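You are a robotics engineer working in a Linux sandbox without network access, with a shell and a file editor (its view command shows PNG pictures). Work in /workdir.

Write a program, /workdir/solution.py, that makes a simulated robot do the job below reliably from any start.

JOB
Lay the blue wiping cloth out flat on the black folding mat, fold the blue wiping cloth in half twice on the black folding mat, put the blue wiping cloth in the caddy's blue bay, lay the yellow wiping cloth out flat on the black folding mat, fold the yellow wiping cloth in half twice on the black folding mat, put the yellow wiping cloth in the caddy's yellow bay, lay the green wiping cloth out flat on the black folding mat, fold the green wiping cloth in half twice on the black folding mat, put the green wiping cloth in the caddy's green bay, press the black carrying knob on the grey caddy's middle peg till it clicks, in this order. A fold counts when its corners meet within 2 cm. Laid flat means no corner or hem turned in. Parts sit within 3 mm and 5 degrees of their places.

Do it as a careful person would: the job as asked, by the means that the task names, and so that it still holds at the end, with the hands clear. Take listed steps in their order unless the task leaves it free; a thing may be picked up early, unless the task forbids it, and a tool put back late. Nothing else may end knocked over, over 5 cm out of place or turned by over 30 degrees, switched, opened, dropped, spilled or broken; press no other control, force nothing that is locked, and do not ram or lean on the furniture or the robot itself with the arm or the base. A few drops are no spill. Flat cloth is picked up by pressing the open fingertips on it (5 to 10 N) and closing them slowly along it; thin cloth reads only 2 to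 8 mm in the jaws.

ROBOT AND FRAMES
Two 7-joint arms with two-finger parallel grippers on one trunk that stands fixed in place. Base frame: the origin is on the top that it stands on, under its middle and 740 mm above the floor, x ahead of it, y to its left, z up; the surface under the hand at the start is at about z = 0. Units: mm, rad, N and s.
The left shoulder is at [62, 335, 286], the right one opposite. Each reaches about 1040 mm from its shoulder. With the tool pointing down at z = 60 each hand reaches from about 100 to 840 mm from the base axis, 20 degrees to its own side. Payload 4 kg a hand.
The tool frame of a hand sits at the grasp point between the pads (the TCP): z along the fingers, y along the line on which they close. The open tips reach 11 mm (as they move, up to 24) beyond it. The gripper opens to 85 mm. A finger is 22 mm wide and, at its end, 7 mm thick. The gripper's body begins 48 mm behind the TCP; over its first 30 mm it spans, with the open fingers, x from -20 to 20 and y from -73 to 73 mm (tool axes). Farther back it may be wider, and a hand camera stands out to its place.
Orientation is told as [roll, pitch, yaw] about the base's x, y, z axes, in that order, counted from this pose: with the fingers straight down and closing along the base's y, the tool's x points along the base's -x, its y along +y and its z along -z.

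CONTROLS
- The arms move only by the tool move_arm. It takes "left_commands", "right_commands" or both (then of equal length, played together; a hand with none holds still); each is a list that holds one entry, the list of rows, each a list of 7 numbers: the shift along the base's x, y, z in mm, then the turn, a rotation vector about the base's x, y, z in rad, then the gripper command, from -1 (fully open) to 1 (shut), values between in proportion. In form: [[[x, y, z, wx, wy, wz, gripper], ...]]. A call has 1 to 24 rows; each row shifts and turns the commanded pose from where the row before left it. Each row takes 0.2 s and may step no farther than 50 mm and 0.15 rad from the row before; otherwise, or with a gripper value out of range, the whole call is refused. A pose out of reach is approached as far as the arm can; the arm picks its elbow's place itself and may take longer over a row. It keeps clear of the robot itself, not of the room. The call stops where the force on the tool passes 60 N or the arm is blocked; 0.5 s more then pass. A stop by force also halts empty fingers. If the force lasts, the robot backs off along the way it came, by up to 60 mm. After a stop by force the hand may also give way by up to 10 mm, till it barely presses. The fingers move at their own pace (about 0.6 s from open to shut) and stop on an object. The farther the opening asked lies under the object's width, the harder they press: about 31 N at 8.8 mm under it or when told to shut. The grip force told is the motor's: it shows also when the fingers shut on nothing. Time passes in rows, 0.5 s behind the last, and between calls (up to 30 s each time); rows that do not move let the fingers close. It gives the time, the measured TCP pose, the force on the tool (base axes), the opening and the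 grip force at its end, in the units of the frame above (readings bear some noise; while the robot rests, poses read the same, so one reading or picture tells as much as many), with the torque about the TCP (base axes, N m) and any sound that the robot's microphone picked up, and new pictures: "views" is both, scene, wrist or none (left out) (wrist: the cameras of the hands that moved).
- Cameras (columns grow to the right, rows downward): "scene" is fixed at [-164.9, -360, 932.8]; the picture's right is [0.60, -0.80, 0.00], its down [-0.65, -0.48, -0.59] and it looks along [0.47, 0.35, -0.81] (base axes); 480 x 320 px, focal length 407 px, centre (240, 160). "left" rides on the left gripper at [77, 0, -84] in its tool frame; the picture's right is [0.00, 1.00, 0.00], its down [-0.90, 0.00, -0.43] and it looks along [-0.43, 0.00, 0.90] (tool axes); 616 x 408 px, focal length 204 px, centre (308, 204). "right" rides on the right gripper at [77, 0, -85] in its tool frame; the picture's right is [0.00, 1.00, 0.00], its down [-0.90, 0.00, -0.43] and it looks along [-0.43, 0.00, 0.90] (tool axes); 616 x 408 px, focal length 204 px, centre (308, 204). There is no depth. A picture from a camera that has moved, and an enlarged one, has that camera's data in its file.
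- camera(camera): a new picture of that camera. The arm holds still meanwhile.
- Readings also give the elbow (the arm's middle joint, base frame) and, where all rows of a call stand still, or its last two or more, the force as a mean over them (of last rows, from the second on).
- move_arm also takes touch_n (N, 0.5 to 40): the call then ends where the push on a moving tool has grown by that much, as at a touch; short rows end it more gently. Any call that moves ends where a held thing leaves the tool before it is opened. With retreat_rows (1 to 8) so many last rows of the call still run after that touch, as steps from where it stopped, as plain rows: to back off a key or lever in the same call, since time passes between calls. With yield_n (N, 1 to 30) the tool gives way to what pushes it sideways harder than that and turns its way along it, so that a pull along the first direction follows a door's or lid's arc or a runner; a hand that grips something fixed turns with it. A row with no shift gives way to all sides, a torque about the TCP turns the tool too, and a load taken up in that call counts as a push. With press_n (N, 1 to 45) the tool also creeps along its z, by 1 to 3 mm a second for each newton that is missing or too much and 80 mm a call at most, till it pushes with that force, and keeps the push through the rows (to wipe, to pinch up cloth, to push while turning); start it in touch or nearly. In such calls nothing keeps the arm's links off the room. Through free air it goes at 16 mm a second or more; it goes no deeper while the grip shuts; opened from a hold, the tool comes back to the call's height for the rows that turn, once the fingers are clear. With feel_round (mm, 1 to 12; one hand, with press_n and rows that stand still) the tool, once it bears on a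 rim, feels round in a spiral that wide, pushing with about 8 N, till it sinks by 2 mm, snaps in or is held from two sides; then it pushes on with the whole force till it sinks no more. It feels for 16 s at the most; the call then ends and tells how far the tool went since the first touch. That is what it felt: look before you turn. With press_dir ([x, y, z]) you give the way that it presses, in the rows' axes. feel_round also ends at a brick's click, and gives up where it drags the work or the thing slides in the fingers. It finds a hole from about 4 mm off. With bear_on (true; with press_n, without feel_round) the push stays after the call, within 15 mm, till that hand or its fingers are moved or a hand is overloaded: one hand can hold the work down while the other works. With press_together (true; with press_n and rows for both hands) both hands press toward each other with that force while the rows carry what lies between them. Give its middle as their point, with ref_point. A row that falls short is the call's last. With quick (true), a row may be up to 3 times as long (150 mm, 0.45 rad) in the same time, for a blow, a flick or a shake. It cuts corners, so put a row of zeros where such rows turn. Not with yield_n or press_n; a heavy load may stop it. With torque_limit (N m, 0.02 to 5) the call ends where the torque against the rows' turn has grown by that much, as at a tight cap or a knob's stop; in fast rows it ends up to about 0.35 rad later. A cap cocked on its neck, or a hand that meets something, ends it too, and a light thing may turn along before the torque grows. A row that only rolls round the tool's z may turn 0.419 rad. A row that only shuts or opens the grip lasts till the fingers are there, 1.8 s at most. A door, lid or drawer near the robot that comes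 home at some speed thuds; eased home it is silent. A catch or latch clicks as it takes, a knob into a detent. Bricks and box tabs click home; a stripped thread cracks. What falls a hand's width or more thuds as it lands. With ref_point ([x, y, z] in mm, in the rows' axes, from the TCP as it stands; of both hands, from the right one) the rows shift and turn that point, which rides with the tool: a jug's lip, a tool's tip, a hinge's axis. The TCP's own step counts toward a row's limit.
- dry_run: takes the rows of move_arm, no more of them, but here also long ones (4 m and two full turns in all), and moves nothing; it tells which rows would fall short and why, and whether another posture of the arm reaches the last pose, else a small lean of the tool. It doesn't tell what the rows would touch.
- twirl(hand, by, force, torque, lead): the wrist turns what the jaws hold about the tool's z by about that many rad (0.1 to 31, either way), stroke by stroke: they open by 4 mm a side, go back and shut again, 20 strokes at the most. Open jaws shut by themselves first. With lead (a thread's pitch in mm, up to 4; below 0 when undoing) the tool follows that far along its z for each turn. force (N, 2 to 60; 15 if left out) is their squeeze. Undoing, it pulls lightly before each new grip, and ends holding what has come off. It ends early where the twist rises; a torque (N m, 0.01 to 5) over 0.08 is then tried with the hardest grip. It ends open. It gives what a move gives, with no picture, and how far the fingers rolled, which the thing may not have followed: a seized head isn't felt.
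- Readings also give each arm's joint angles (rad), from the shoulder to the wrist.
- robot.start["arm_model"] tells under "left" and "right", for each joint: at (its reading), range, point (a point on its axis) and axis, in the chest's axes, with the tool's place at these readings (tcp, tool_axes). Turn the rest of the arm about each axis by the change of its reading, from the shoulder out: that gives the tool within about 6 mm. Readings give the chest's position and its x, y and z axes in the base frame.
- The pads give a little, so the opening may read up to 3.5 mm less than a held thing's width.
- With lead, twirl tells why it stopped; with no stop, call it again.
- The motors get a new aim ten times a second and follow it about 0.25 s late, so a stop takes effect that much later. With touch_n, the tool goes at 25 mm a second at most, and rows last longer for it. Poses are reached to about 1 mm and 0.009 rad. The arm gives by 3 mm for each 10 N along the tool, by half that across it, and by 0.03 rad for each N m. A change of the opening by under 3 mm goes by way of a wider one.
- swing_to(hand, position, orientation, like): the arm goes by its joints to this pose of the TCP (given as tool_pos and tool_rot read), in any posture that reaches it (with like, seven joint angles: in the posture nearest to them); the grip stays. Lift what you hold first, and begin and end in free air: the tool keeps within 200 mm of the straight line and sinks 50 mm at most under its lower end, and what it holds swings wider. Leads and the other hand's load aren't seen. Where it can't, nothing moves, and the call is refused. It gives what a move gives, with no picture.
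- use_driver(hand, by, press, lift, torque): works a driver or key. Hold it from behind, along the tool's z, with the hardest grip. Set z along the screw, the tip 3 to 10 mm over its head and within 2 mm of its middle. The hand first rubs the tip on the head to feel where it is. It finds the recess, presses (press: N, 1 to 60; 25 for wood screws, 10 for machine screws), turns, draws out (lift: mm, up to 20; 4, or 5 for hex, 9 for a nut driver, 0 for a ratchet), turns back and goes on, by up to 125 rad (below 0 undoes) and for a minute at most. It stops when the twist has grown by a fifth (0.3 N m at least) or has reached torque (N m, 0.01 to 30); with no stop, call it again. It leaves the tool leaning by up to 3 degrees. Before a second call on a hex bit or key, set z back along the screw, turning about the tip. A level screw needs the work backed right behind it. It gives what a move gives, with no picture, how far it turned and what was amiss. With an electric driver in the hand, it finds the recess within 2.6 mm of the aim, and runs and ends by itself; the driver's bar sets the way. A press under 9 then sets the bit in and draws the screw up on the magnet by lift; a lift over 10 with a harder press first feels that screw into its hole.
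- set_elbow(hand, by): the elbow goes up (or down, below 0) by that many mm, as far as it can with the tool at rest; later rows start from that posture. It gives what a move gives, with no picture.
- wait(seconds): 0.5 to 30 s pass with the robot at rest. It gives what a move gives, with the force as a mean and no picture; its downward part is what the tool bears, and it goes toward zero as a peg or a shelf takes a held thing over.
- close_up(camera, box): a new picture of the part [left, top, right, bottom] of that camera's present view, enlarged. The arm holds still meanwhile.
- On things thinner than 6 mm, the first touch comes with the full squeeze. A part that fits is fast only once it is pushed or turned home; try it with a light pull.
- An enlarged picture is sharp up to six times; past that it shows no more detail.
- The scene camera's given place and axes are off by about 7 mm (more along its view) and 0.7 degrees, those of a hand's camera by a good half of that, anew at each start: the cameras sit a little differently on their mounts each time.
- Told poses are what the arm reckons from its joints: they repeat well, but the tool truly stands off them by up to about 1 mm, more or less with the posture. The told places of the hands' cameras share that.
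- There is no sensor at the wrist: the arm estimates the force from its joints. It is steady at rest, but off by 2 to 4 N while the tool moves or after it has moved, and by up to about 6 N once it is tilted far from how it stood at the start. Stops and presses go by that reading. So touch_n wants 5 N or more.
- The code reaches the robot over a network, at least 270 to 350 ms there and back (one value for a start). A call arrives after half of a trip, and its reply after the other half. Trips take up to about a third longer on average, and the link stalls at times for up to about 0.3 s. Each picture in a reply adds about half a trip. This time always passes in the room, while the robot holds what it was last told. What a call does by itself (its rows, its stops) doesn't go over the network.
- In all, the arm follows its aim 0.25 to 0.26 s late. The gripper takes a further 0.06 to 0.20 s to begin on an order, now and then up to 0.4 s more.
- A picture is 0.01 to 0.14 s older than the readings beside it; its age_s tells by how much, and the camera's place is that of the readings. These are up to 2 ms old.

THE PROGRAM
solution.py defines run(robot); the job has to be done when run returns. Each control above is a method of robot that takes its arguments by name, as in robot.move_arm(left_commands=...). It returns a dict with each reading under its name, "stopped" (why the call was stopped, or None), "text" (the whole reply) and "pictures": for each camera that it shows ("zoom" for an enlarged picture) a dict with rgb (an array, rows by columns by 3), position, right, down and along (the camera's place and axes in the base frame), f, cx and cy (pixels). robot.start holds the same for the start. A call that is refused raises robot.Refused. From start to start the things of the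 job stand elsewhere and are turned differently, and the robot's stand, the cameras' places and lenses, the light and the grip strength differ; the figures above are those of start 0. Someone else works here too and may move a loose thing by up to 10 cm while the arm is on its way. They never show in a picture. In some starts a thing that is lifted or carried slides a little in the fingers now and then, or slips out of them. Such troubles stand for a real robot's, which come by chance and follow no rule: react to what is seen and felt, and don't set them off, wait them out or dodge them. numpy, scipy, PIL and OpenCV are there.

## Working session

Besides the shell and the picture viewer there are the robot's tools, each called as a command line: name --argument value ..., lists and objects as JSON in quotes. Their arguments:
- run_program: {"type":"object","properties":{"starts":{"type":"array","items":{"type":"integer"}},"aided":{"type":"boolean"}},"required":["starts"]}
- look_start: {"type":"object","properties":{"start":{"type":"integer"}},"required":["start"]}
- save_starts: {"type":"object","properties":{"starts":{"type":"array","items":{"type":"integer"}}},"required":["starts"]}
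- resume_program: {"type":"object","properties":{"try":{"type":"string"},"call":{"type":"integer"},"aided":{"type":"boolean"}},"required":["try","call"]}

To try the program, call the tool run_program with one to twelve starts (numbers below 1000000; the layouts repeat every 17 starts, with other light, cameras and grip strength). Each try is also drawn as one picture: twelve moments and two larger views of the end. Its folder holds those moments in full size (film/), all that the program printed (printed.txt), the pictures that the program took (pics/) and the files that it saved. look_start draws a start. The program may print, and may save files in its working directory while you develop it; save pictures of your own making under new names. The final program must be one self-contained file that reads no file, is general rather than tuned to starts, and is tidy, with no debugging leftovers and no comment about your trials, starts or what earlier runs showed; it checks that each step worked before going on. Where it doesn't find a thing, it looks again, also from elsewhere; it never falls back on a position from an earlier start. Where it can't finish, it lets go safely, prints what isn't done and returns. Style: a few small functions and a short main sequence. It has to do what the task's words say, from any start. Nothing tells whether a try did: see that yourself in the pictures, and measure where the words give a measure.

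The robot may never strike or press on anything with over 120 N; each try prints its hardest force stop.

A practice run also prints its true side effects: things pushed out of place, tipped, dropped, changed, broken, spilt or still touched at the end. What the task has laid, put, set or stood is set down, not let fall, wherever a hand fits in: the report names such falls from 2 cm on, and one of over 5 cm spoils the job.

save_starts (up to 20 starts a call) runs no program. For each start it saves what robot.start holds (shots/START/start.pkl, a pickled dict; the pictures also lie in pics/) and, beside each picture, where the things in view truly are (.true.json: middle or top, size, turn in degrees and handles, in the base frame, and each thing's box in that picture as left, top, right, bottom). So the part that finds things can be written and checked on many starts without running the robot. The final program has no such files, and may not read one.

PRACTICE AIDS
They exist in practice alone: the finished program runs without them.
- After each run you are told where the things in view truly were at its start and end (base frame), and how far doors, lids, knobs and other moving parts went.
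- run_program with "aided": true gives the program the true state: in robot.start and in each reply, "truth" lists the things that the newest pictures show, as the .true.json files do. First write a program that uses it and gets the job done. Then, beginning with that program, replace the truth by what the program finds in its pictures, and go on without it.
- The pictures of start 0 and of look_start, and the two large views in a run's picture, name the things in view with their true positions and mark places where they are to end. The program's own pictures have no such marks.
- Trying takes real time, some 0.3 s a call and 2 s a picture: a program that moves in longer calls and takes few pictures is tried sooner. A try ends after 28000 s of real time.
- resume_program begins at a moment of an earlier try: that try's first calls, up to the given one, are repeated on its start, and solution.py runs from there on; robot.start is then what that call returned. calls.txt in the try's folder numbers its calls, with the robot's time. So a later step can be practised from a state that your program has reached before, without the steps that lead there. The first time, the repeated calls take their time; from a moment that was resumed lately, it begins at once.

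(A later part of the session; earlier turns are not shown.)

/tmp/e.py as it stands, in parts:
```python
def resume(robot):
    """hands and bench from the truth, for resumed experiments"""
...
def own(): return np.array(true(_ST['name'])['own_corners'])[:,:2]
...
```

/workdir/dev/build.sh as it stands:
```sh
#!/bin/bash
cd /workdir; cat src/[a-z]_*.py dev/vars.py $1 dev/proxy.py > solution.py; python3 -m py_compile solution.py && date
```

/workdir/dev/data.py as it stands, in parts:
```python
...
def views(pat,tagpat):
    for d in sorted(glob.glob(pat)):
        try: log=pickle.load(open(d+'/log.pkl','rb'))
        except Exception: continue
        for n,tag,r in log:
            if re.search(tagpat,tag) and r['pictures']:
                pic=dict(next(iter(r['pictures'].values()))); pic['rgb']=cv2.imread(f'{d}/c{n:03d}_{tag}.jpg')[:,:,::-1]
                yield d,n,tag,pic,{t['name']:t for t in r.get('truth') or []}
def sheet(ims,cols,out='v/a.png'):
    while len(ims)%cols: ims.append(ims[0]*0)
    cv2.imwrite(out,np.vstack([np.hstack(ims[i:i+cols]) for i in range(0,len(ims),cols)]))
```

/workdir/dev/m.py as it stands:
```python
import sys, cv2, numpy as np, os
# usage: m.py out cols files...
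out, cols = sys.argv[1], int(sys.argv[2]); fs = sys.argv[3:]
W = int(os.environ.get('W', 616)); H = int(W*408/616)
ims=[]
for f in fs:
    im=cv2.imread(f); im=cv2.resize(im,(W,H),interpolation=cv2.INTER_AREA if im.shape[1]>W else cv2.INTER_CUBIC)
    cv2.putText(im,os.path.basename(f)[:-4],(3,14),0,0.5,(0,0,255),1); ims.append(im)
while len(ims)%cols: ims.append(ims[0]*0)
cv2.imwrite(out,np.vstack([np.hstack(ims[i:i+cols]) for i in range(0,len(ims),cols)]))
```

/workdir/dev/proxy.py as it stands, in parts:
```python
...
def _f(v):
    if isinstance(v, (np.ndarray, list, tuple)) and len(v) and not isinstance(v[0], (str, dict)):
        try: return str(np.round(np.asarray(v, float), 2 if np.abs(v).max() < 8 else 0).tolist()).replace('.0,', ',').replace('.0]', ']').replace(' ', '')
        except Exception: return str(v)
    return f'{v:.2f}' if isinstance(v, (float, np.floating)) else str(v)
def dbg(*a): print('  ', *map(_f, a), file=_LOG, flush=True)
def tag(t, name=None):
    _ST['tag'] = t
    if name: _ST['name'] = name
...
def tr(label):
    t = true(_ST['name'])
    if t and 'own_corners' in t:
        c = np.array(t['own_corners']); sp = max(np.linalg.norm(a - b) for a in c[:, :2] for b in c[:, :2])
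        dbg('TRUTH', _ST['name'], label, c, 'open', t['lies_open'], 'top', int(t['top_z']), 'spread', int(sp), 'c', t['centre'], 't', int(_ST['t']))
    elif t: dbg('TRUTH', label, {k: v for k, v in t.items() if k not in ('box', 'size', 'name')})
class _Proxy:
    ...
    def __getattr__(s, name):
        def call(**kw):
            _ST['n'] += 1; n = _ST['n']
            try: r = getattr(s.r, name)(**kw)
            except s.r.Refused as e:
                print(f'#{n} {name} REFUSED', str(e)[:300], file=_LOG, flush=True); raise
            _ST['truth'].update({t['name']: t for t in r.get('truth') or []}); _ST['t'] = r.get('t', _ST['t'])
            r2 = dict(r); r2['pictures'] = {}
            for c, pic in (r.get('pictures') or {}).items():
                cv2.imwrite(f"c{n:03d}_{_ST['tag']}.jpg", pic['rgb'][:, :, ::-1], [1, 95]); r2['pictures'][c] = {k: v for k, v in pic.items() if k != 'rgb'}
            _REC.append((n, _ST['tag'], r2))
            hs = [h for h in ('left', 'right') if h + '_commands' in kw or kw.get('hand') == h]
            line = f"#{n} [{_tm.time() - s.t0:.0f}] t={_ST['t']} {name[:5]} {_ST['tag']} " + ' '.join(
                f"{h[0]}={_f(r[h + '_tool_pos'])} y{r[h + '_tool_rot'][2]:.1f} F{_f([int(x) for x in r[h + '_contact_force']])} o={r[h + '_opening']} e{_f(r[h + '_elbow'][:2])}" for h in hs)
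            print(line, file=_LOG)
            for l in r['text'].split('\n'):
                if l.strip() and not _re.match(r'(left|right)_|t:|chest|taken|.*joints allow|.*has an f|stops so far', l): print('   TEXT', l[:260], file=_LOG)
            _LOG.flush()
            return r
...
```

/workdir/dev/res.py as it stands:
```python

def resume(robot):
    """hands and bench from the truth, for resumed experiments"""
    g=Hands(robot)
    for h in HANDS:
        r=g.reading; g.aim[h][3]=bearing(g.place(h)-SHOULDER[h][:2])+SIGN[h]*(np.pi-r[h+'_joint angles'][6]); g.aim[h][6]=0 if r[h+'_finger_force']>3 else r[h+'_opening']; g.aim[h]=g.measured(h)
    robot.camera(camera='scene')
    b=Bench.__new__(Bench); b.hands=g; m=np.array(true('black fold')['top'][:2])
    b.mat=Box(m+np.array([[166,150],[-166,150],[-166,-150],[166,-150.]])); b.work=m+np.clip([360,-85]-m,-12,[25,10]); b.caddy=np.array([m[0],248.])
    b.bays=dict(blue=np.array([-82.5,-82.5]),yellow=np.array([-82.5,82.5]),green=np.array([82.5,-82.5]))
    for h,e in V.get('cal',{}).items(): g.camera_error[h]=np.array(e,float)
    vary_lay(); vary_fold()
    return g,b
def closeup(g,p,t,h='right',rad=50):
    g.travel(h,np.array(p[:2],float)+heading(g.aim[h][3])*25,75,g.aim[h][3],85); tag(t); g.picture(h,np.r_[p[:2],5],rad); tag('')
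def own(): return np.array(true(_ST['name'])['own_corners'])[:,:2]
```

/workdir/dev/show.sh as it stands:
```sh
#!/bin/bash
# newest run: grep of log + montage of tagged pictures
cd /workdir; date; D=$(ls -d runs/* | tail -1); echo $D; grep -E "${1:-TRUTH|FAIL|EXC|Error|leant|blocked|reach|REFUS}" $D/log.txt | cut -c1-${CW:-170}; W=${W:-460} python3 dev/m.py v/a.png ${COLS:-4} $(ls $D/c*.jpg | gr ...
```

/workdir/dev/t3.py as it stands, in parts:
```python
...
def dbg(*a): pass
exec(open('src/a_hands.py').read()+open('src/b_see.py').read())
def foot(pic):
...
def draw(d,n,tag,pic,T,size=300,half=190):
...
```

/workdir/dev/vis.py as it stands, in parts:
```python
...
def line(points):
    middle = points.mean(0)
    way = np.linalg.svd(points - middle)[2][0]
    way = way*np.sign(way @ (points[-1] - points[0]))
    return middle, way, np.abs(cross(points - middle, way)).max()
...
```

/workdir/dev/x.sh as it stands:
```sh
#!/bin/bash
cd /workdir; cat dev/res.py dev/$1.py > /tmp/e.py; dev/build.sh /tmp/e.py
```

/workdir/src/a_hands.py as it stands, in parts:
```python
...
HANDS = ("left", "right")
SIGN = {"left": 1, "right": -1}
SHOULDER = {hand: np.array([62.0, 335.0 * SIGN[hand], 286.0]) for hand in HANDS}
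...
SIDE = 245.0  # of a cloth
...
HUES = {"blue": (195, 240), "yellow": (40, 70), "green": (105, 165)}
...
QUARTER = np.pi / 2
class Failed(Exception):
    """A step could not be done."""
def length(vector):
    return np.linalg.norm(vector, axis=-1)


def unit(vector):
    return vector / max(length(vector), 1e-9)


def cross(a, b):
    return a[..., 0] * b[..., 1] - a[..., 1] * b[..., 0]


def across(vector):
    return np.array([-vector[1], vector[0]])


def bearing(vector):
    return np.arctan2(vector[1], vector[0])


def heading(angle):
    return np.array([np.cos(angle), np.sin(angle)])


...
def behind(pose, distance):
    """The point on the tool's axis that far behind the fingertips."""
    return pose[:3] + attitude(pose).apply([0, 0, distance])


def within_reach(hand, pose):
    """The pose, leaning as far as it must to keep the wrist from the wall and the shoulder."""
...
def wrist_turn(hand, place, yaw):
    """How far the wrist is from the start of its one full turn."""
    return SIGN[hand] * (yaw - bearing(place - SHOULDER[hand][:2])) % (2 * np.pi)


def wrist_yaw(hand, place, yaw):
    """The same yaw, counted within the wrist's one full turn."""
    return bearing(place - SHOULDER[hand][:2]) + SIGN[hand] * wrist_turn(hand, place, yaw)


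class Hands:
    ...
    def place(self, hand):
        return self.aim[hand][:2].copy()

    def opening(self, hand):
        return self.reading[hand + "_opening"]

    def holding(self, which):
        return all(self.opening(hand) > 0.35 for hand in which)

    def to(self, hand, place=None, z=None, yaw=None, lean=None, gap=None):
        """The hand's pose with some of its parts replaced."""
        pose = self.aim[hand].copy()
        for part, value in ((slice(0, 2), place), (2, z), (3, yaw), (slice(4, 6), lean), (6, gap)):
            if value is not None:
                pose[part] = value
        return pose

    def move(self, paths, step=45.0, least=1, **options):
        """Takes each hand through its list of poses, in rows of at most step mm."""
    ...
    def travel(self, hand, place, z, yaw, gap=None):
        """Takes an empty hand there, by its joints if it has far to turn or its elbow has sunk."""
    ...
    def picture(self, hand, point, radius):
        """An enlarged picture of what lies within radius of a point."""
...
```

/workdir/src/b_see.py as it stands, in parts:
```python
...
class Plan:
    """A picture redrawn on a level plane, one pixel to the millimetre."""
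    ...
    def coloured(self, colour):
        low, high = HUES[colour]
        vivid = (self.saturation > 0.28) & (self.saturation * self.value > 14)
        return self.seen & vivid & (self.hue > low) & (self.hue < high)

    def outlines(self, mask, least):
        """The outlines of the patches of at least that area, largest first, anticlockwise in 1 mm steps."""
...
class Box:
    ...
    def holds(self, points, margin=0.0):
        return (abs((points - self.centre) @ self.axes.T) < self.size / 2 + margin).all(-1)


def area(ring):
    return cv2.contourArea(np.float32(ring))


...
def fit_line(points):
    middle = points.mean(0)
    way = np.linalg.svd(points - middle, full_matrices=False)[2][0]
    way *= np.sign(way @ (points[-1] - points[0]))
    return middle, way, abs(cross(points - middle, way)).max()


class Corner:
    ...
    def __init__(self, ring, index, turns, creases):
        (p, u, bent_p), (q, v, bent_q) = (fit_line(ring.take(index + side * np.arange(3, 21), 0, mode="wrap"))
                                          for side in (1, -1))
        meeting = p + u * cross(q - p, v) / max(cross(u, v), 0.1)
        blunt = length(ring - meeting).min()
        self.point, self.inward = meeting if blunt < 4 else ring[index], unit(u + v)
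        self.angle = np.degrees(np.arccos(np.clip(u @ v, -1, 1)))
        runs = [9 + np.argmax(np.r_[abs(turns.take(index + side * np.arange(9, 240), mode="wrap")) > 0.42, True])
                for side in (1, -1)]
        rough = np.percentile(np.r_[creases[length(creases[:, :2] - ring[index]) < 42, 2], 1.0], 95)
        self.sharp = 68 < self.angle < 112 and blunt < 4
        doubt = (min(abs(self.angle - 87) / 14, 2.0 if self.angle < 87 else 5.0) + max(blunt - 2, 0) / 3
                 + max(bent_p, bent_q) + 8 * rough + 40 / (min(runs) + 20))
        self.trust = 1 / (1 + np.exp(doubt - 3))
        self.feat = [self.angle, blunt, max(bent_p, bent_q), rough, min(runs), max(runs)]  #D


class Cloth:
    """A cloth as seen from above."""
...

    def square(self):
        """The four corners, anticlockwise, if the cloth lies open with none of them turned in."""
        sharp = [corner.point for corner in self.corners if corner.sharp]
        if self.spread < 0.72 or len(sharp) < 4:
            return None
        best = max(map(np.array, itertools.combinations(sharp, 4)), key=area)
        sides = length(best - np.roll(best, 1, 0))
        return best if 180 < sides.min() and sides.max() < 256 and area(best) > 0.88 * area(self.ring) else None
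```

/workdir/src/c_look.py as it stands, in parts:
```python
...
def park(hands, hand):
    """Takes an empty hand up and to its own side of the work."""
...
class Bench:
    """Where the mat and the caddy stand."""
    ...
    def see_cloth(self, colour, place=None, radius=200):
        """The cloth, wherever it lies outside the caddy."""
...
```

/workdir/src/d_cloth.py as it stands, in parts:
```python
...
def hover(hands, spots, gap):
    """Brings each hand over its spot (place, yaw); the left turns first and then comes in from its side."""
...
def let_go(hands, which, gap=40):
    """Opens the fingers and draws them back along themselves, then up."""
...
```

```bash
cd /workdir && tail -3 runs/029_start5/calls.txt | cut -c1-200; cat > dev/e23.py <<'E'
def stroke(g,h,a,c,force=5):
    g.move({h:[g.to(h,a,40),g.to(h,a,20),g.to(h,a,5)]},least=2)
    g.move({h:[g.to(h),g.to(h,c)]},step=10,least=2,press_n=force)
    g.move({h:[g.to(h,z=60)]})
def pin(g,o):
    g.move({o:[g.to(o,z=25),g.to(o,z=5)]},least=2); g.move({o:[g.to(o)]},least=3,press_n=15,bear_on=True)
def cu(g,h,p,t):
    g.move({h:[g.to(h,p+heading(g.aim[h][3])*30,50)]}); tag(t); g.picture(h,np.r_[p,5],45); tag(''); tr(t)
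def run(robot):
    g,b=resume(robot)
    C=own(); c=C[3]
    park(g,'right')
    for yaw in (QUARTER,2*QUARTER,3*QUARTER):
        g.travel('left',c+heading(yaw)*-60,60,yaw,85); g.move({'left':[g.to('left',z=25)]}); tag('side'); g.picture('left',np.r_[c,5],40); tag('');g.move({'left':[g.to('left',z=100)]})
    hover(g,{'left':(c+[5,-50],QUARTER),'right':(C[2]+[10,25],-QUARTER)},0)
    cu(g,'left',c,'before')
    pin(g,'right')
    for k,f in enumerate((4,8)):
        stroke(g,'left',c+[0,-50],c+[0,40],f); cu(g,'left',c,f'hem{k}')
    g.move({x:[g.to(x,z=110)] for x in HANDS})
    C=own(); c=C[3]; u=unit(c-C[1])
    hover(g,{'left':(c-50*u,QUARTER),'right':(C[1]+25*u,-QUARTER)},0)
    pin(g,'right')
    for k,f in enumerate((6,)):
        stroke(g,'left',c-50*u,c+70*u,f); cu(g,'left',own()[3],f'diag{k}')
    g.move({x:[g.to(x,z=110)] for x in HANDS})
    tag('blue_see'); b.see_cloth('blue')
E
dev/x.sh e23
```

```text
128 259.6 s move_arm
129 261.0 s move_arm
130 261.3 s close_up
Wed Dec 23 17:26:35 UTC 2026
```

resume_program --try "029_start5" --call 130 --aided true

```text
start 5: the program ran to its end; ended at 348 s after 49 calls; force stops 1, the hardest at 64 N; side effects: none; picture: runs/030_start5/film.png
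truly, at the start (base frame, mm): blue wiping cloth middle [339.0, -49.0, 17.0], its own corners [[345.0, 41.0, 3.0], [382.0, -77.0, 3.0], [373.0, -162.0, 11.0], [297.0, -19.0, 4.0]], 42% lying open; black folding mat top [360.0, -95.0, 2.0], turned -90.0 degrees; caddy's blue bay top [278.0, 166.0, 4.0], turned -90.0 degrees; yellow wiping cloth middle [246.0, -372.0, 23.0], its own corners [[181.0, -368.0, 5.0], [192.0, -438.0, 6.0], [364.0, -379.0, 1.0], [238.0, -269.0, 1.0]], 33% lying open; caddy's yellow bay top [278.0, 331.0, 4.0], turned -90.0 degrees; green wiping cloth middle [506.0, -396.0, 17.0], its own corners [[432.0, -331.0, 23.0], [527.0, -343.0, 1.0], [599.0, -369.0, 1.0], [562.0, -504.0, 7.0]], 36% lying open; caddy's green bay top [443.0, 166.0, 4.0], turned -90.0 degrees; black carrying knob middle [405.0, 313.0, 29.0], turned -152.0 degrees; grey caddy middle [360.0, 248.0, 27.0], turned -90.0 degrees; glove box middle [670.0, 140.0, 30.0], turned -93.0 degrees; swab box middle [670.0, -70.0, 23.0], turned -91.0 degrees; hand paste tin middle [670.0, -260.0, 30.0], turned -90.0 degrees
truly, at the end (base frame, mm): blue wiping cloth middle [367.0, -73.0, 10.0], its own corners [[400.0, 37.0, 3.0], [434.0, -197.0, 3.0], [255.0, -153.0, 3.0], [336.0, 29.0, 3.0]], 58% lying open; black folding mat top [360.0, -95.0, 2.0], turned -90.0 degrees; caddy's blue bay top [271.0, 178.0, 4.0], turned -92.0 degrees; yellow wiping cloth middle [246.0, -372.0, 23.0], its own corners [[181.0, -368.0, 5.0], [192.0, -438.0, 6.0], [364.0, -379.0, 1.0], [238.0, -269.0, 1.0]], 33% lying open; caddy's yellow bay top [277.0, 342.0, 4.0], turned -92.0 degrees; green wiping cloth middle [506.0, -396.0, 17.0], its own corners [[432.0, -331.0, 23.0], [527.0, -343.0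, 1.0], [599.0, -369.0, 1.0], [562.0, -504.0, 7.0]], 36% lying open; caddy's green bay top [436.0, 171.0, 4.0], turned -92.0 degrees; black carrying knob middle [404.0, 320.0, 29.0], turned -154.0 degrees; grey caddy middle [357.0, 257.0, 27.0], turned -92.0 degrees; glove box middle [670.0, 140.0, 30.0], turned -93.0 degrees; swab box middle [670.0, -70.0, 23.0], turned -91.0 degrees
```

```bash
cd /workdir && dev/show.sh "TRUTH|FAIL|EXC|HELD|TEXT"
```

```text
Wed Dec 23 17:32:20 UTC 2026
runs/030_start5
   TRUTH blue before [[437,35,3],[428,-202,3],[264,-208,3],[269,26,5]] open 0.76 top 31 spread 298 c [372,-84,7] t 303
   TEXT stopped in row 13 (left hand): the arm was blocked (hand on the other arm); the commanded pose is now the measured one
   TEXT stopped in row 1 (left hand): the force on the tool passed its limit at 64 N (the readings are from after the stop) (hand on the other arm); the commanded pose is
   TRUTH blue hem0 [[437,35,3],[428,-202,3],[254,-133,3],[269,26,5]] open 0.69 top 32 spread 277 c [370,-77,8] t 315
   TEXT left hand out of reach, approached as far as the arm can: row 2 (row 2: the arm would meet the robot's body; short by 1.0 mm and 0.052 rad)
   TEXT stopped in row 2 (left hand): the arm was blocked (hand on the other arm); the commanded pose is now the measured one
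   TRUTH blue hem1 [[437,35,3],[428,-202,3],[253,-140,3],[269,26,5]] open 0.70 top 35 spread 277 c [370,-77,8] t 321
   TRUTH blue diag0 [[400,37,3],[434,-196,3],[255,-153,3],[336,29,3]] open 0.58 top 42 spread 245 c [366,-72,9] t 341
```

View /workdir/v/a.png

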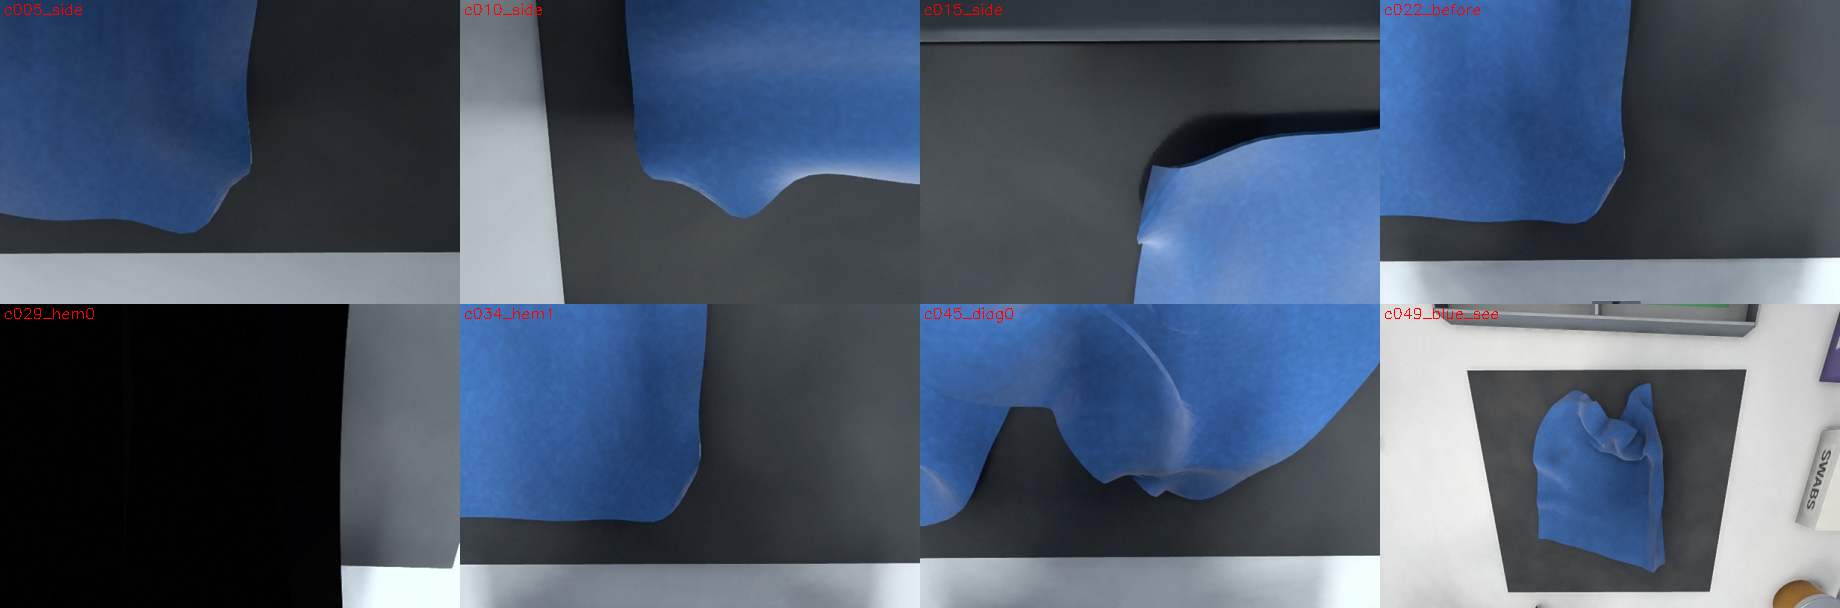

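```bash
cd /workdir && cat > dev/e24.py <<'E'
def run(robot):
    g,b=resume(robot); h='right'
    for x in (8,7,6,5.5,5,4.5,4,3.5,3,2.5,2):
        g.move({h:[g.to(h,gap=14)]}); g.move({h:[g.to(h,gap=x)]},least=3); dbg('HELD',x,g.opening(h),g.reading[h+'_finger_force'])
    C=own(); m=C.mean(0)
    for x in (6,5,4,3):
        hover(g,{h:(m,-QUARTER)},44)
        g.move({h:[g.to(h,z=24),g.to(h,z=4)]},least=2)
        p=g.place(h); e=1.5*heading(g.aim[h][3])
        g.move({h:[g.to(h)]*2+[g.to(h,p+e*(k%2),gap=y) for k,y in enumerate(list(np.linspace(44,x,7)[1:])+[x],1)]},press_n=7)
        dbg('HELD',x,g.opening(h),g.reading[h+'_finger_force'])
        g.move({h:[g.to(h,z=60)]},step=10,views='scene'); dbg('HELD up',x,g.opening(h),g.reading[h+'_finger_force']); tr('up')
        g.move({h:[g.to(h,z=8)]},step=10); let_go(g,[h]); m=m+[0,-40] if x>4 else m+[0,130]
E
dev/x.sh e24
```

```text
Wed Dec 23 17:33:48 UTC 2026
```

resume_program --try "018_start5" --call 79 --aided true

```text
start 5: the program ran to its end; ended at 244 s after 48 calls; force stops 0; side effects: none; picture: runs/031_start5/film.png
truly, at the start (base frame, mm): blue wiping cloth middle [339.0, -49.0, 17.0], its own corners [[345.0, 41.0, 3.0], [382.0, -77.0, 3.0], [373.0, -162.0, 11.0], [297.0, -19.0, 4.0]], 42% lying open; black folding mat top [360.0, -95.0, 2.0], turned -90.0 degrees; caddy's blue bay top [278.0, 166.0, 4.0], turned -90.0 degrees; yellow wiping cloth middle [246.0, -372.0, 23.0], its own corners [[181.0, -368.0, 5.0], [192.0, -438.0, 6.0], [364.0, -379.0, 1.0], [238.0, -269.0, 1.0]], 33% lying open; caddy's yellow bay top [278.0, 331.0, 4.0], turned -90.0 degrees; green wiping cloth middle [506.0, -396.0, 17.0], its own corners [[432.0, -331.0, 23.0], [527.0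, -343.0, 1.0], [599.0, -369.0, 1.0], [562.0, -504.0, 7.0]], 36% lying open; caddy's green bay top [443.0, 166.0, 4.0], turned -90.0 degrees; black carrying knob middle [405.0, 313.0, 29.0], turned -152.0 degrees; grey caddy middle [360.0, 248.0, 27.0], turned -90.0 degrees; glove box middle [670.0, 140.0, 30.0], turned -93.0 degrees; swab box middle [670.0, -70.0, 23.0], turned -91.0 degrees; hand paste tin middle [670.0, -260.0, 30.0], turned -90.0 degrees
truly, at the end (base frame, mm): blue wiping cloth middle [373.0, -91.0, 10.0], its own corners [[442.0, 29.0, 3.0], [416.0, -207.0, 3.0], [309.0, -219.0, 3.0], [324.0, 15.0, 3.0]], 51% lying open; black folding mat top [360.0, -95.0, 2.0], turned -90.0 degrees; caddy's blue bay top [278.0, 166.0, 4.0], turned -90.0 degrees; yellow wiping cloth middle [246.0, -372.0, 23.0], its own corners [[181.0, -368.0, 5.0], [192.0, -438.0, 6.0], [364.0, -379.0, 1.0], [238.0, -269.0, 1.0]], 33% lying open; caddy's yellow bay top [278.0, 331.0, 4.0], turned -90.0 degrees; green wiping cloth middle [506.0, -396.0, 17.0], its own corners [[432.0, -331.0, 23.0], [527.0, -343.0, 1.0], [599.0, -369.0, 1.0], [562.0, -504.0, 7.0]], 36% lying open; caddy's green bay top [443.0, 166.0, 4.0], turned -90.0 degrees; black carrying knob middle [405.0, 313.0, 29.0], turned -152.0 degrees; grey caddy middle [360.0, 248.0, 27.0], turned -90.0 degrees; swab box middle [670.0, -70.0, 23.0], turned -91.0 degrees; glove box middle [670.0, 140.0, 30.0], turned -93.0 degrees; hand paste tin middle [670.0, -260.0, 30.0], turned -90.0 degrees
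```

```bash
cd /workdir && dev/show.sh "TRUTH|FAIL|EXC|HELD|TEXT"
```

```text
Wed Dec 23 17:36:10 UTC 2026
runs/031_start5
   HELD 8 8.40 0.00
   HELD 7 6.00 0.00
   HELD 6 6.40 0.00
   HELD 5.50 4.80 0.10
   HELD 5 5.20 0.10
   HELD 4.50 4.80 0.10
   HELD 4 4.00 0.00
   HELD 3.50 3.60 0.00
   HELD 3 8.80 0.10
   HELD 2.50 6.00 0.10
   HELD 2 2.40 0.00
   HELD 6 4.40 3.00
   TEXT stopped in row 6 (right hand): the held thing left the tool; the commanded pose is now the measured one
   HELD up 6 5.60 0.10
   TRUTH blue up [[473,27,3],[480,-200,3],[260,-209,3],[268,26,3]] open 0.81 top 36 spread 317 c [370,-89,7] t 200
   HELD 5 5.20 2.60
   HELD up 5 4.80 0.00
   TRUTH blue up [[475,25,3],[465,-209,3],[273,-209,3],[268,18,3]] open 0.77 top 34 spread 309 c [372,-92,6] t 213
   HELD 4 2.40 4.00
   HELD up 4 2.40 3.80
   TRUTH blue up [[471,-1,3],[397,-227,3],[341,-234,3],[270,-9,3]] open 0.60 top 91 spread 266 c [371,-106,25] t 226
   HELD 3 2.40 2.30
   HELD up 3 2.40 1.50
   TRUTH blue up [[398,25,4],[417,-205,3],[306,-214,3],[335,12,3]] open 0.43 top 94 spread 256 c [370,-93,27] t 238Traceback (most recent call last):
  File "/workdir/dev/m.py", line 10, in <module>
    cv2.imwrite(out,np.vstack([np.hstack(ims[i:i+cols]) for i in range(0,len(ims),cols)]))
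                    ~~~~~~~~~^^^^^^^^^^^^^^^^^^^^^^^^^^^^^^^^^^^^^^^^^^^^^^^^^^^^^^^^^^^^
    return _nx.concatenate(arrs, 0, dtype=dtype, casting=casting)
           ~~~~~~~~~~~~~~~^^^^^^^^^^^^^^^^^^^^^^^^^^^^^^^^^^^^^^^
ValueError: need at least one array to concatenate
```

```bash
cd /workdir
python3 - <<'E'
import re
p='src/a_hands.py'; s=open(p).read()
s=s.replace('''        return all(self.opening(hand) > 0.35 for hand in which)''','''        return all(self.opening(hand) > 0.35 and self.reading[hand + "_finger_force"] > 0.45 for hand in which)''')
open(p,'w').write(s)
p='src/b_see.py'; s=open(p).read()
s=s.replace('''        self.point, self.inward = meeting if blunt < 4 else ring[index], unit(u + v)''','''        self.index, self.point, self.inward = index, meeting if blunt < 4 else ring[index], unit(u + v)''')
s=s[:s.index('    def square(self):')]+'''    def square(self):
        """The four corners, anticlockwise, if the cloth lies nearly open."""
        if self.spread < 0.72 or len(self.corners) < 4:
            return None
        best = max(itertools.combinations(self.corners, 4), key=lambda four: area([one.point for one in four]))
        points = np.array([corner.point for corner in best])
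        sides = length(points - np.roll(points, 1, 0))
        return best if 180 < sides.min() and sides.max() < 256 and area(points) > 0.85 * area(self.ring) else None

    def grip(self, index):
        """Where to pinch the edge at this point of the outline, and which way the edge runs there."""
        middle, way, _ = fit_line(self.ring.take(range(index - 11, index + 12), 0, mode="wrap"))
        return middle + 18 * across(way), way
'''
open(p,'w').write(s)
E
cat > src/d_cloth.py <<'E'


# ---------------------------------------------------------------- handling cloth

def hover(hands, spots, gap):
    """Brings each hand over its spot (place, yaw); the left turns first and then comes in from its side."""
    for hand in HANDS:
        if hand not in spots or (hand == "left" and len(spots) == 2):
            park(hands, hand)
    for hand in sorted(spots, reverse=True):
        place, yaw = spots[hand]
        if hand == "left" and len(spots) == 2:
            hands.travel(hand, np.array([place[0], max(place[1], spots["right"][0][1] + 260)]), 150, yaw, gap)
            hands.move({hand: [hands.to(hand, place, 90)]}, step=70)
        else:
            hands.travel(hand, place, 90, yaw, gap)


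def pinch(hands, which, sweep=np.zeros(2), force=7, z=4, grip=0.0):
    """Presses the open fingertips on the cloth under them and closes them along it."""
    hands.move({hand: [hands.to(hand, z=z + 20), hands.to(hand, z=z)] for hand in which}, step=35, least=2)
    parts = np.clip(np.arange(-1, 8) / 6, 0, 1)
    hands.move({hand: [hands.to(hand, hands.place(hand) + part * sweep + row % 2 * 1.5 * heading(hands.aim[hand][3]),
                                gap=grip + (1 - part) * (hands.aim[hand][6] - grip))
                       for row, part in enumerate(parts)] for hand in which}, press_n=force)
    dbg('PINCHED', [hands.opening(h) for h in which], [hands.reading[h + '_finger_force'] for h in which])  #D
    if not hands.holding(which):
        raise Failed("the fingers did not get the cloth")


def carry(hands, paths, step):
    if not hands.move(paths, step=step) or not hands.holding(paths):
        dbg('LOST', [hands.opening(h) for h in paths], [hands.reading[h + '_finger_force'] for h in paths])  #D
        raise Failed("a hand lost its hold or was stopped on the way")


def drape(hands, ends, way, drop, drag=0.0, lean=0.0, end_z=10.0):
    """Lowers what hangs by drop from the fingertips while drawing it along, to end at these places."""
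    course = [(drop + 43 + drag, drop + 18, 0), (drop - 7 + drag, drop - 6, 0.2),
              (0.4 * drop + 8 + 0.7 * drag, 0.7 * drop - 4, 0.55), (0.1 * drop + 8 + 0.2 * drag, 0.35 * drop, 0.9),
              (0, end_z, 1)]
    paths = {hand: [hands.to(hand, end - way * back, z, lean=hands.aim[hand][4:6] - way * lean * part)
                    for back, z, part in course] for hand, end in ends.items()}
    carry(hands, {hand: path[:1] for hand, path in paths.items()}, 22)
    carry(hands, {hand: path[1:] for hand, path in paths.items()}, 20)


def let_go(hands, which, gap=44):
    """Opens the fingers and draws them back along themselves, then up."""
    paths = {}
    for hand in which:
        opened = hands.to(hand, z=hands.aim[hand][2] + 2, gap=gap)
        back = behind(opened, 40)
        paths[hand] = [opened] + [hands.to(hand, back[:2], z, gap=gap) for z in (back[2], max(110, back[2]))]
    hands.move(paths, least=3)


def set_down(hands):
    """After a step went wrong: lowers whatever is still held and lets go of it."""
    busy = [hand for hand in HANDS if hands.aim[hand][6] < 5]
    high = [hand for hand in busy if hands.aim[hand][2] > 25]
    if any(hands.holding([hand]) for hand in high):
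        hands.move({hand: [hands.to(hand, z=min(70, hands.aim[hand][2]))] for hand in high}, step=30)
        hands.move({hand: [hands.to(hand, z=20)] for hand in high}, step=5, touch_n=8)
    if busy:
        let_go(hands, busy)


# ---------------------------------------------------------------- laying out flat

def clearance(poses):
    """The room between two upright hands, each given as (x, y, yaw)."""
    discs = np.array([[0, 0, 55], [0, 52, 18], [0, -52, 18], [-82, 0, 22]])
    a, b = (pose[:2] + discs[:, :2] @ [heading(pose[2]), across(heading(pose[2]))] for pose in poses)
    return (length(a[:, None] - b) - discs[:, 2:] - discs[:, 2]).min()


def plan_lift(bench, grips, way):
    """For an edge in each hand: the cost and the courses that bring the hands side by side, ready to draw that way."""
    spots = {hand: grip[0] for hand, grip in grips.items()}
    chord, middle = spots["left"] - spots["right"], (spots["left"] + spots["right"]) / 2
    turn = np.arctan2(chord[0], chord[1])
    if abs(turn) > 1.85 or any(length(spots[hand] - SHOULDER[hand][:2]) > 700 for hand in HANDS):
        return None
    parts = np.linspace(0, 1, 5)
    middles = np.linspace(middle, bench.work - 60 * way, 5)
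    halves = heading(bearing(chord) + parts * turn).T * length(chord) / 2
    options = {hand: [] for hand in HANDS}
    for hand, skew, flip in itertools.product(HANDS, (0, 0.3, -0.3, 0.6, -0.6), (0, np.pi)):
        edge, places = bearing(grips[hand][1]), middles + SIGN[hand] * halves
        untwist = (bearing(across(way)) - edge - turn + np.pi) % (2 * np.pi) - np.pi
        yaws = wrist_yaw(hand, spots[hand], edge + skew + flip) + parts * (turn + np.clip(untwist, -1, 1))
        visited = np.r_[places, [[170, places[-1, 1]], [580, places[-1, 1]]]] - SHOULDER[hand][:2]
        wrist = SIGN[hand] * (np.r_[yaws, yaws[-1], yaws[-1]] - bearing(visited.T))
        lean = within_reach(hand, np.r_[spots[hand], 0, 0, 0, 0, 0])[4:6]
        tilt = abs(cross(heading(yaws[0]), lean))
        if abs(wrist - np.pi).max() < np.pi - 0.3 and tilt < 0.12 and length(lean) < 0.4:
            options[hand].append((abs(skew) + 6 * tilt + 0.05 * abs(wrist[0] - 2.2), np.c_[places, yaws]))
    pairs = sorted(itertools.product(*options.values()), key=lambda pair: pair[0][0] + pair[1][0])
    for (cost_left, left), (cost_right, right) in pairs:
        if min(map(clearance, zip(left, right))) > 14:
            return cost_left + cost_right + 0.3 * abs(turn), way, {"left": left, "right": right}
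    return None


def likely_hems(cloth):
    """Stretches of the outline, as (promise, first point, last point), that may be one hem of the cloth."""
    count = len(cloth.ring)
    for first, last in itertools.permutations(cloth.corners, 2):
        distance, arc = length(first.point - last.point), (last.index - first.index) % count
        fits = 0.03 if distance > SIDE + 12 else 0.3 + 1.7 * (distance / arc) ** 4 * np.clip(distance / 80 - 1.9, 0, 1)
        if 140 < arc < 0.55 * count:
            yield (first.trust + 0.05) * (last.trust + 0.05) * fits, first.index + 21, first.index + arc - 21
    for corner, arc in itertools.product(cloth.corners, (150, -150, 175, -175, 200, -200)):
        straight = length(cloth.ring[(corner.index + arc) % count] - corner.point) / abs(arc)
        promise = (corner.trust + 0.05) * 0.35 * min(straight, 1) ** 6 * np.sqrt(abs(arc) / 200)
        yield promise, *sorted((corner.index + 21 * np.sign(arc), corner.index + arc))


def choose_lift(bench, cloth, chance):
    """The most promising lift that the hands can do, as (way, courses, length between the hands if it shows)."""
    best, least = None, 0.06
    for promise, first, last in sorted(likely_hems(cloth), reverse=True):
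        grips = cloth.grip(first), cloth.grip(last)
        if promise < least or min(abs(place - bench.caddy).max() for place, _ in grips) < 205:
            continue
        for order, way in ((grips, -X), (grips[::-1], X)):
            lift = plan_lift(bench, dict(zip(HANDS, order)), way)
            worth = lift and promise * np.exp(-0.4 * lift[0]) * chance.uniform(0.7, 1)
            if lift and worth > least:
                span = length(grips[0][0] - grips[1][0])
                best, least = (-way, lift[2], span if span > max(190, 0.95 * (last - first)) else None), worth
                note = promise, lift[0], grips[0][0], grips[1][0], span, last - first  #D
    if best: dbg('PAIR', *note)  #D
    return best


def lift_and_lay(hands, bench, way, courses, span):
    """Lifts the cloth by two points of an edge, pulls it taut and draws it out over the mat."""
    hover(hands, {hand: (course[0, :2], course[0, 2]) for hand, course in courses.items()}, 44)
    pinch(hands, HANDS, grip=V['grip'])
    carry(hands, {hand: [hands.to(hand, pose[:2], z, pose[2]) for pose, z in zip(course, (110, 200, 250, 275, 285))]
                  for hand, course in courses.items()}, 35)
    if span is None:
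        hands.move({hand: [hands.to(hand, bench.work - 60 * way + SIGN[hand] * 135 * Y)] for hand in HANDS},
                   step=4, touch_n=5)
        span = length(hands.place("left") - hands.place("right")) - 6
    dbg('SPAN', span, way); tr('up')  #D
    if span > 260 and hands.holding(["right"]):
        let_go(hands, ["left"])
        park(hands, "left")
        return trail(hands, bench)
    end = bench.work + 100 * way
    drag = 40 if way[0] < 0 else np.clip(end[0] - 247 - 170, -15, 40)
    drape(hands, {hand: end + SIGN[hand] * span / 2 * Y for hand in HANDS}, way, 204, drag, end_z=6)
    let_go(hands, HANDS)


def trail(hands, bench):
    """Lets the cloth hang from the right hand and draws it out slantwise over the mat."""
    way = unit(Y - X)
    end, place = bench.work + 135 * way, hands.place("right")
    turn = np.clip(wrist_turn("right", place, hands.aim["right"][3]), 1.2, 5)
    carry(hands, {"right": [hands.to("right", z=max(200, hands.aim["right"][2])),
                            hands.to("right", end - 310 * way, 350, 0.5 - turn)]}, 35)
    drape(hands, {"right": end}, way, 290, -20, end_z=8)
    let_go(hands, ["right"])


def draw_onto_mat(hands, bench, cloth, chance):
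    """Takes the cloth by one corner and lays it on the mat."""
    def promise(choice):
        place, way = cloth.grip(choice[1])
        lean = within_reach("right", np.r_[place, 0, 0, 0, 0, 0])[4:6]
        awkward = 6 * abs(cross(way, lean)) + length(lean) + 3 * (abs(place - bench.caddy).max() < 205)
        return choice[0] - awkward + chance.uniform(0, 0.3)

    choices = [(corner.trust, corner.index + side) for corner in cloth.corners for side in (21, -21)]
    place, way = cloth.grip(max(choices + [(0.1, index) for index in range(0, len(cloth.ring), 30)], key=promise)[1])
    yaw = min(bearing(way), bearing(-way), key=lambda yaw: abs(wrist_turn("right", place, yaw) - 2.8))
    hover(hands, {"right": (place, yaw)}, 44)
    pinch(hands, ["right"], z=3, grip=V['grip'])
    trail(hands, bench)


def smooth(hands, corners, goals):
    """Strokes two opposite corners outward to their places with the shut fingertips."""
    order = np.argsort(-corners[:, 1])
    inward = V['tip'] * unit(corners[1] - corners[0]) * np.array([[1], [-1]])
    starts, ends = dict(zip(HANDS, (corners + inward)[order])), dict(zip(HANDS, (goals + 0.8 * inward)[order]))
    hover(hands, {hand: (starts[hand], SIGN[hand] * QUARTER) for hand in HANDS}, 0)
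    hands.move({hand: [hands.to(hand, z=25), hands.to(hand, z=5)] for hand in HANDS}, step=35, least=2)
    hands.move({hand: [hands.to(hand), hands.to(hand, ends[hand])] for hand in HANDS}, step=8, least=3, press_n=5)
    hands.move({hand: [hands.to(hand, z=110)] for hand in HANDS})


def lay_flat(hands, bench, colour, chance):
    """Works on the cloth till it lies flat and square on the mat, and returns its corners."""
    goals = bench.work + SIDE / 2 * np.array([[1, 1], [-1, 1], [-1, -1], [1, -1]]) @ bench.mat.axes
    strokes = 0
    for _ in range(V['rounds']):
        tag(colour + '_see', colour)  #D
        cloth = bench.see_cloth(colour)
        four = cloth.square()
        tr('see'); vary_lay(); tag('')  #D
        try:
            if four:
                corners = min((np.roll([corner.point for corner in four], k, 0) for k in range(4)),
                              key=lambda points: length(points - goals).sum())
                sides, misses = length(corners - np.roll(corners, 1, 0)), length(corners - goals)
                diagonals, sharp = length(corners[:2] - corners[2:]), sum(corner.sharp for corner in four)
                dbg('SQUARE', sharp, sides, diagonals, misses, cloth.spread, cloth.creases[:, 2].max())  #D
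                if (sharp == 4 and sides.min() > SIDE - 9 and diagonals.min() > 1.414 * SIDE - 10
                        and cloth.spread > 0.955 and bench.mat.holds(cloth.ring, -4).all() and abs(cloth.box.angle) < 0.15):
                    return corners
            if four and sharp >= 2 and strokes < (4 if sharp == 4 else 2):
                first = 1 - first if strokes else np.argmax(misses[:2] + misses[2:] - diagonals)
                strokes += 1
                dbg('ACT smooth', V['tip'])  #D
                smooth(hands, corners[first::2], goals[first::2])
                continue
            strokes = 0
            lift = bench.mat.holds(cloth.centre, 10) and choose_lift(bench, cloth, chance)
            dbg('ACT', 'lift' if lift else 'draw', V['grip'])  #D
            if lift:
                lift_and_lay(hands, bench, *lift)
            else:
                draw_onto_mat(hands, bench, cloth, chance)
        except (Failed, hands.robot.Refused) as trouble:
            dbg('FAILED', trouble)  #D
            set_down(hands)
    raise Failed(f"the {colour} cloth would not lie flat")
E
cat > dev/vars.py <<'E'

V = dict(colours=['blue', 'yellow'], rounds=20, tries=2, tmax=480)
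def _pick(*a): return a[_RNG.integers(len(a))]
def vary_lay():
    if _ST['t'] > V['tmax']: raise TimeoutError
    V.setdefault('grip', _pick(0, 3.5, 3.5)); V['tip'] = _pick(18, 28)
def vary_fold():
    V['two'] = _pick(0, 0, 1); V['gap2'] = _pick(44, 44, 84); V['force2'] = _pick(6, 10); V['off2'] = _pick(0, -15)
    V['bay'] = _pick((0.9, 40), (0.7, 29))
E
python3 - <<'E'
p='dev/proxy.py'; s=open(p).read()
s=s.replace("    except Exception:\n        dbg('EXC'","    except TimeoutError: pass\n    except Exception:\n        dbg('EXC'")
s=s.replace("o={r[h + '_opening']} e","o={r[h + '_opening']}/{r[h + '_finger_force']} e")
open(p,'w').write(s)
E
cat > dev/t4.py <<'E'
"""offline check of choose_lift on logged views"""
import sys,time; sys.path.insert(0,'dev')
from t3 import *
import t3
exec(open('src/c_look.py').read()+open('src/d_cloth.py').read())
def dbg(*a): global NOTE; NOTE=a
ims=[]
for d,n,tag,pic,T in list(views(sys.argv[1],sys.argv[2]))[:48]:
    col=next((c for c in HUES if c in tag),'blue'); t=T.get(col+' wiping cloth')
    if not t: continue
    c=np.array(t['centre'][:2]); p=Plan(pic,c,190); R=p.outlines(p.coloured(col)&(p.points[...,1]<85),2000)
    b=Bench.__new__(Bench); m=np.array(T['black folding mat']['top'][:2]); b.work=m+np.clip([360,-85]-m,-12,[25,10]); b.caddy=np.array([m[0],248.])
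    t0=time.time(); cl=Cloth(p,R[0]); L=choose_lift(b,cl,np.random.default_rng(0)); im=draw(d,n,tag,pic,T,240); dt=time.time()-t0
    P=lambda q:(int((q[0]-p.origin[0])*240/380),int(240-(q[1]-p.origin[1])*240/380))
    if L:
        for h,cc in L[1].items():
            e=across(heading(cc[0,2]))*22; k=(0,255,255) if h=='left' else (255,255,255)
            cv2.line(im,P(cc[0,:2]-e),P(cc[0,:2]+e),k,2); cv2.line(im,P(cc[0,:2]),P(cc[0,:2]-heading(cc[0,2])*30),k,1)
        cv2.putText(im,f'{NOTE[1]:.2f} c{NOTE[2]:.1f} w{L[0][0]:.0f} {dt:.1f}s',(2,232),0,.45,(255,0,255),1)
    ims.append(im)
sheet(ims,8)
E
dev/build.sh && python3 dev/t4.py 'runs/024*' see
```

```text
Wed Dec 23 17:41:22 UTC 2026
```

View /workdir/v/a.png

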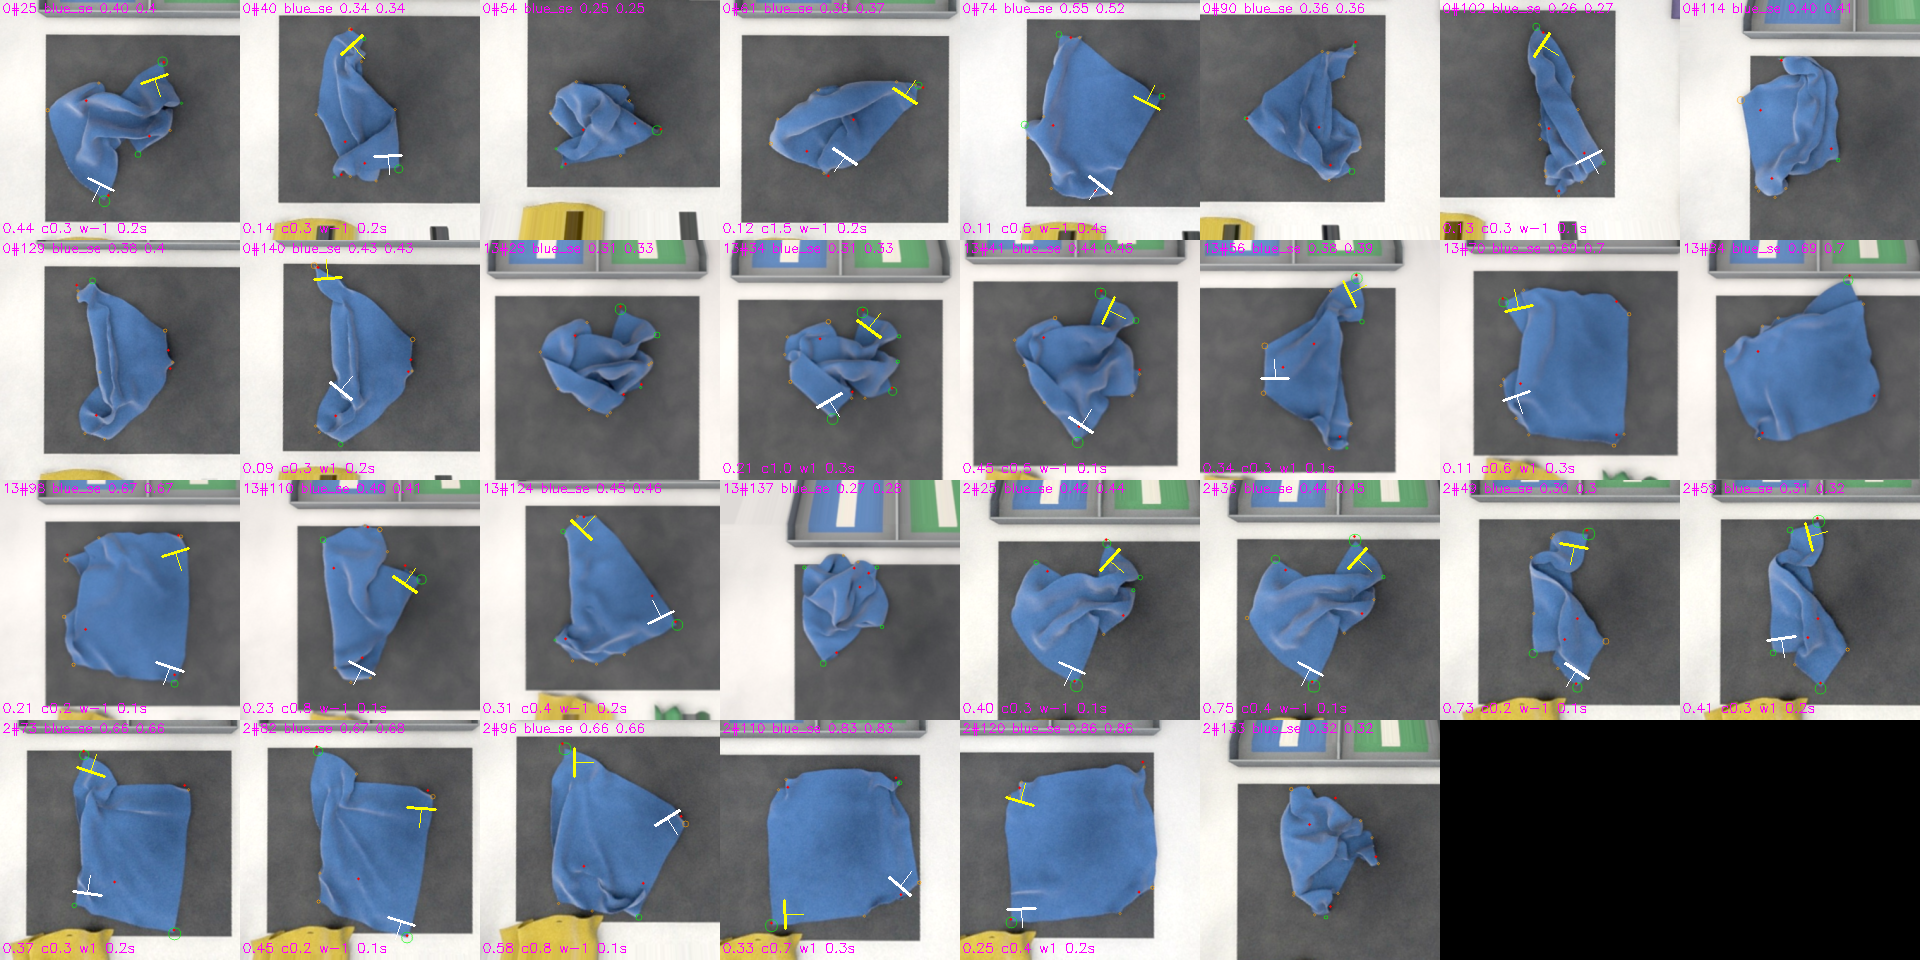

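```bash
cd /workdir && python3 - <<'E'
p='src/d_cloth.py'; s=open(p).read()
s=s.replace("untwist = (bearing(across(way)) -","untwist = (bearing(-across(way)) -")
s=s.replace("((grips, -X), (grips[::-1], X))","((grips, X), (grips[::-1], -X))").replace("best, least = (-way, lift[2]","best, least = (way, lift[2]")
s=s.replace("0.3 + 1.7 * (distance / arc) ** 4 *","0.2 + 1.8 * min(1, distance / arc) ** 14 *")
s=s.replace("best, least = None, 0.06","best, least = None, 0.04 if cloth.spread < 0.42 else 0.002")
open(p,'w').write(s)
E
dev/build.sh
```

```text
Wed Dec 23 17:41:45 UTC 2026
```

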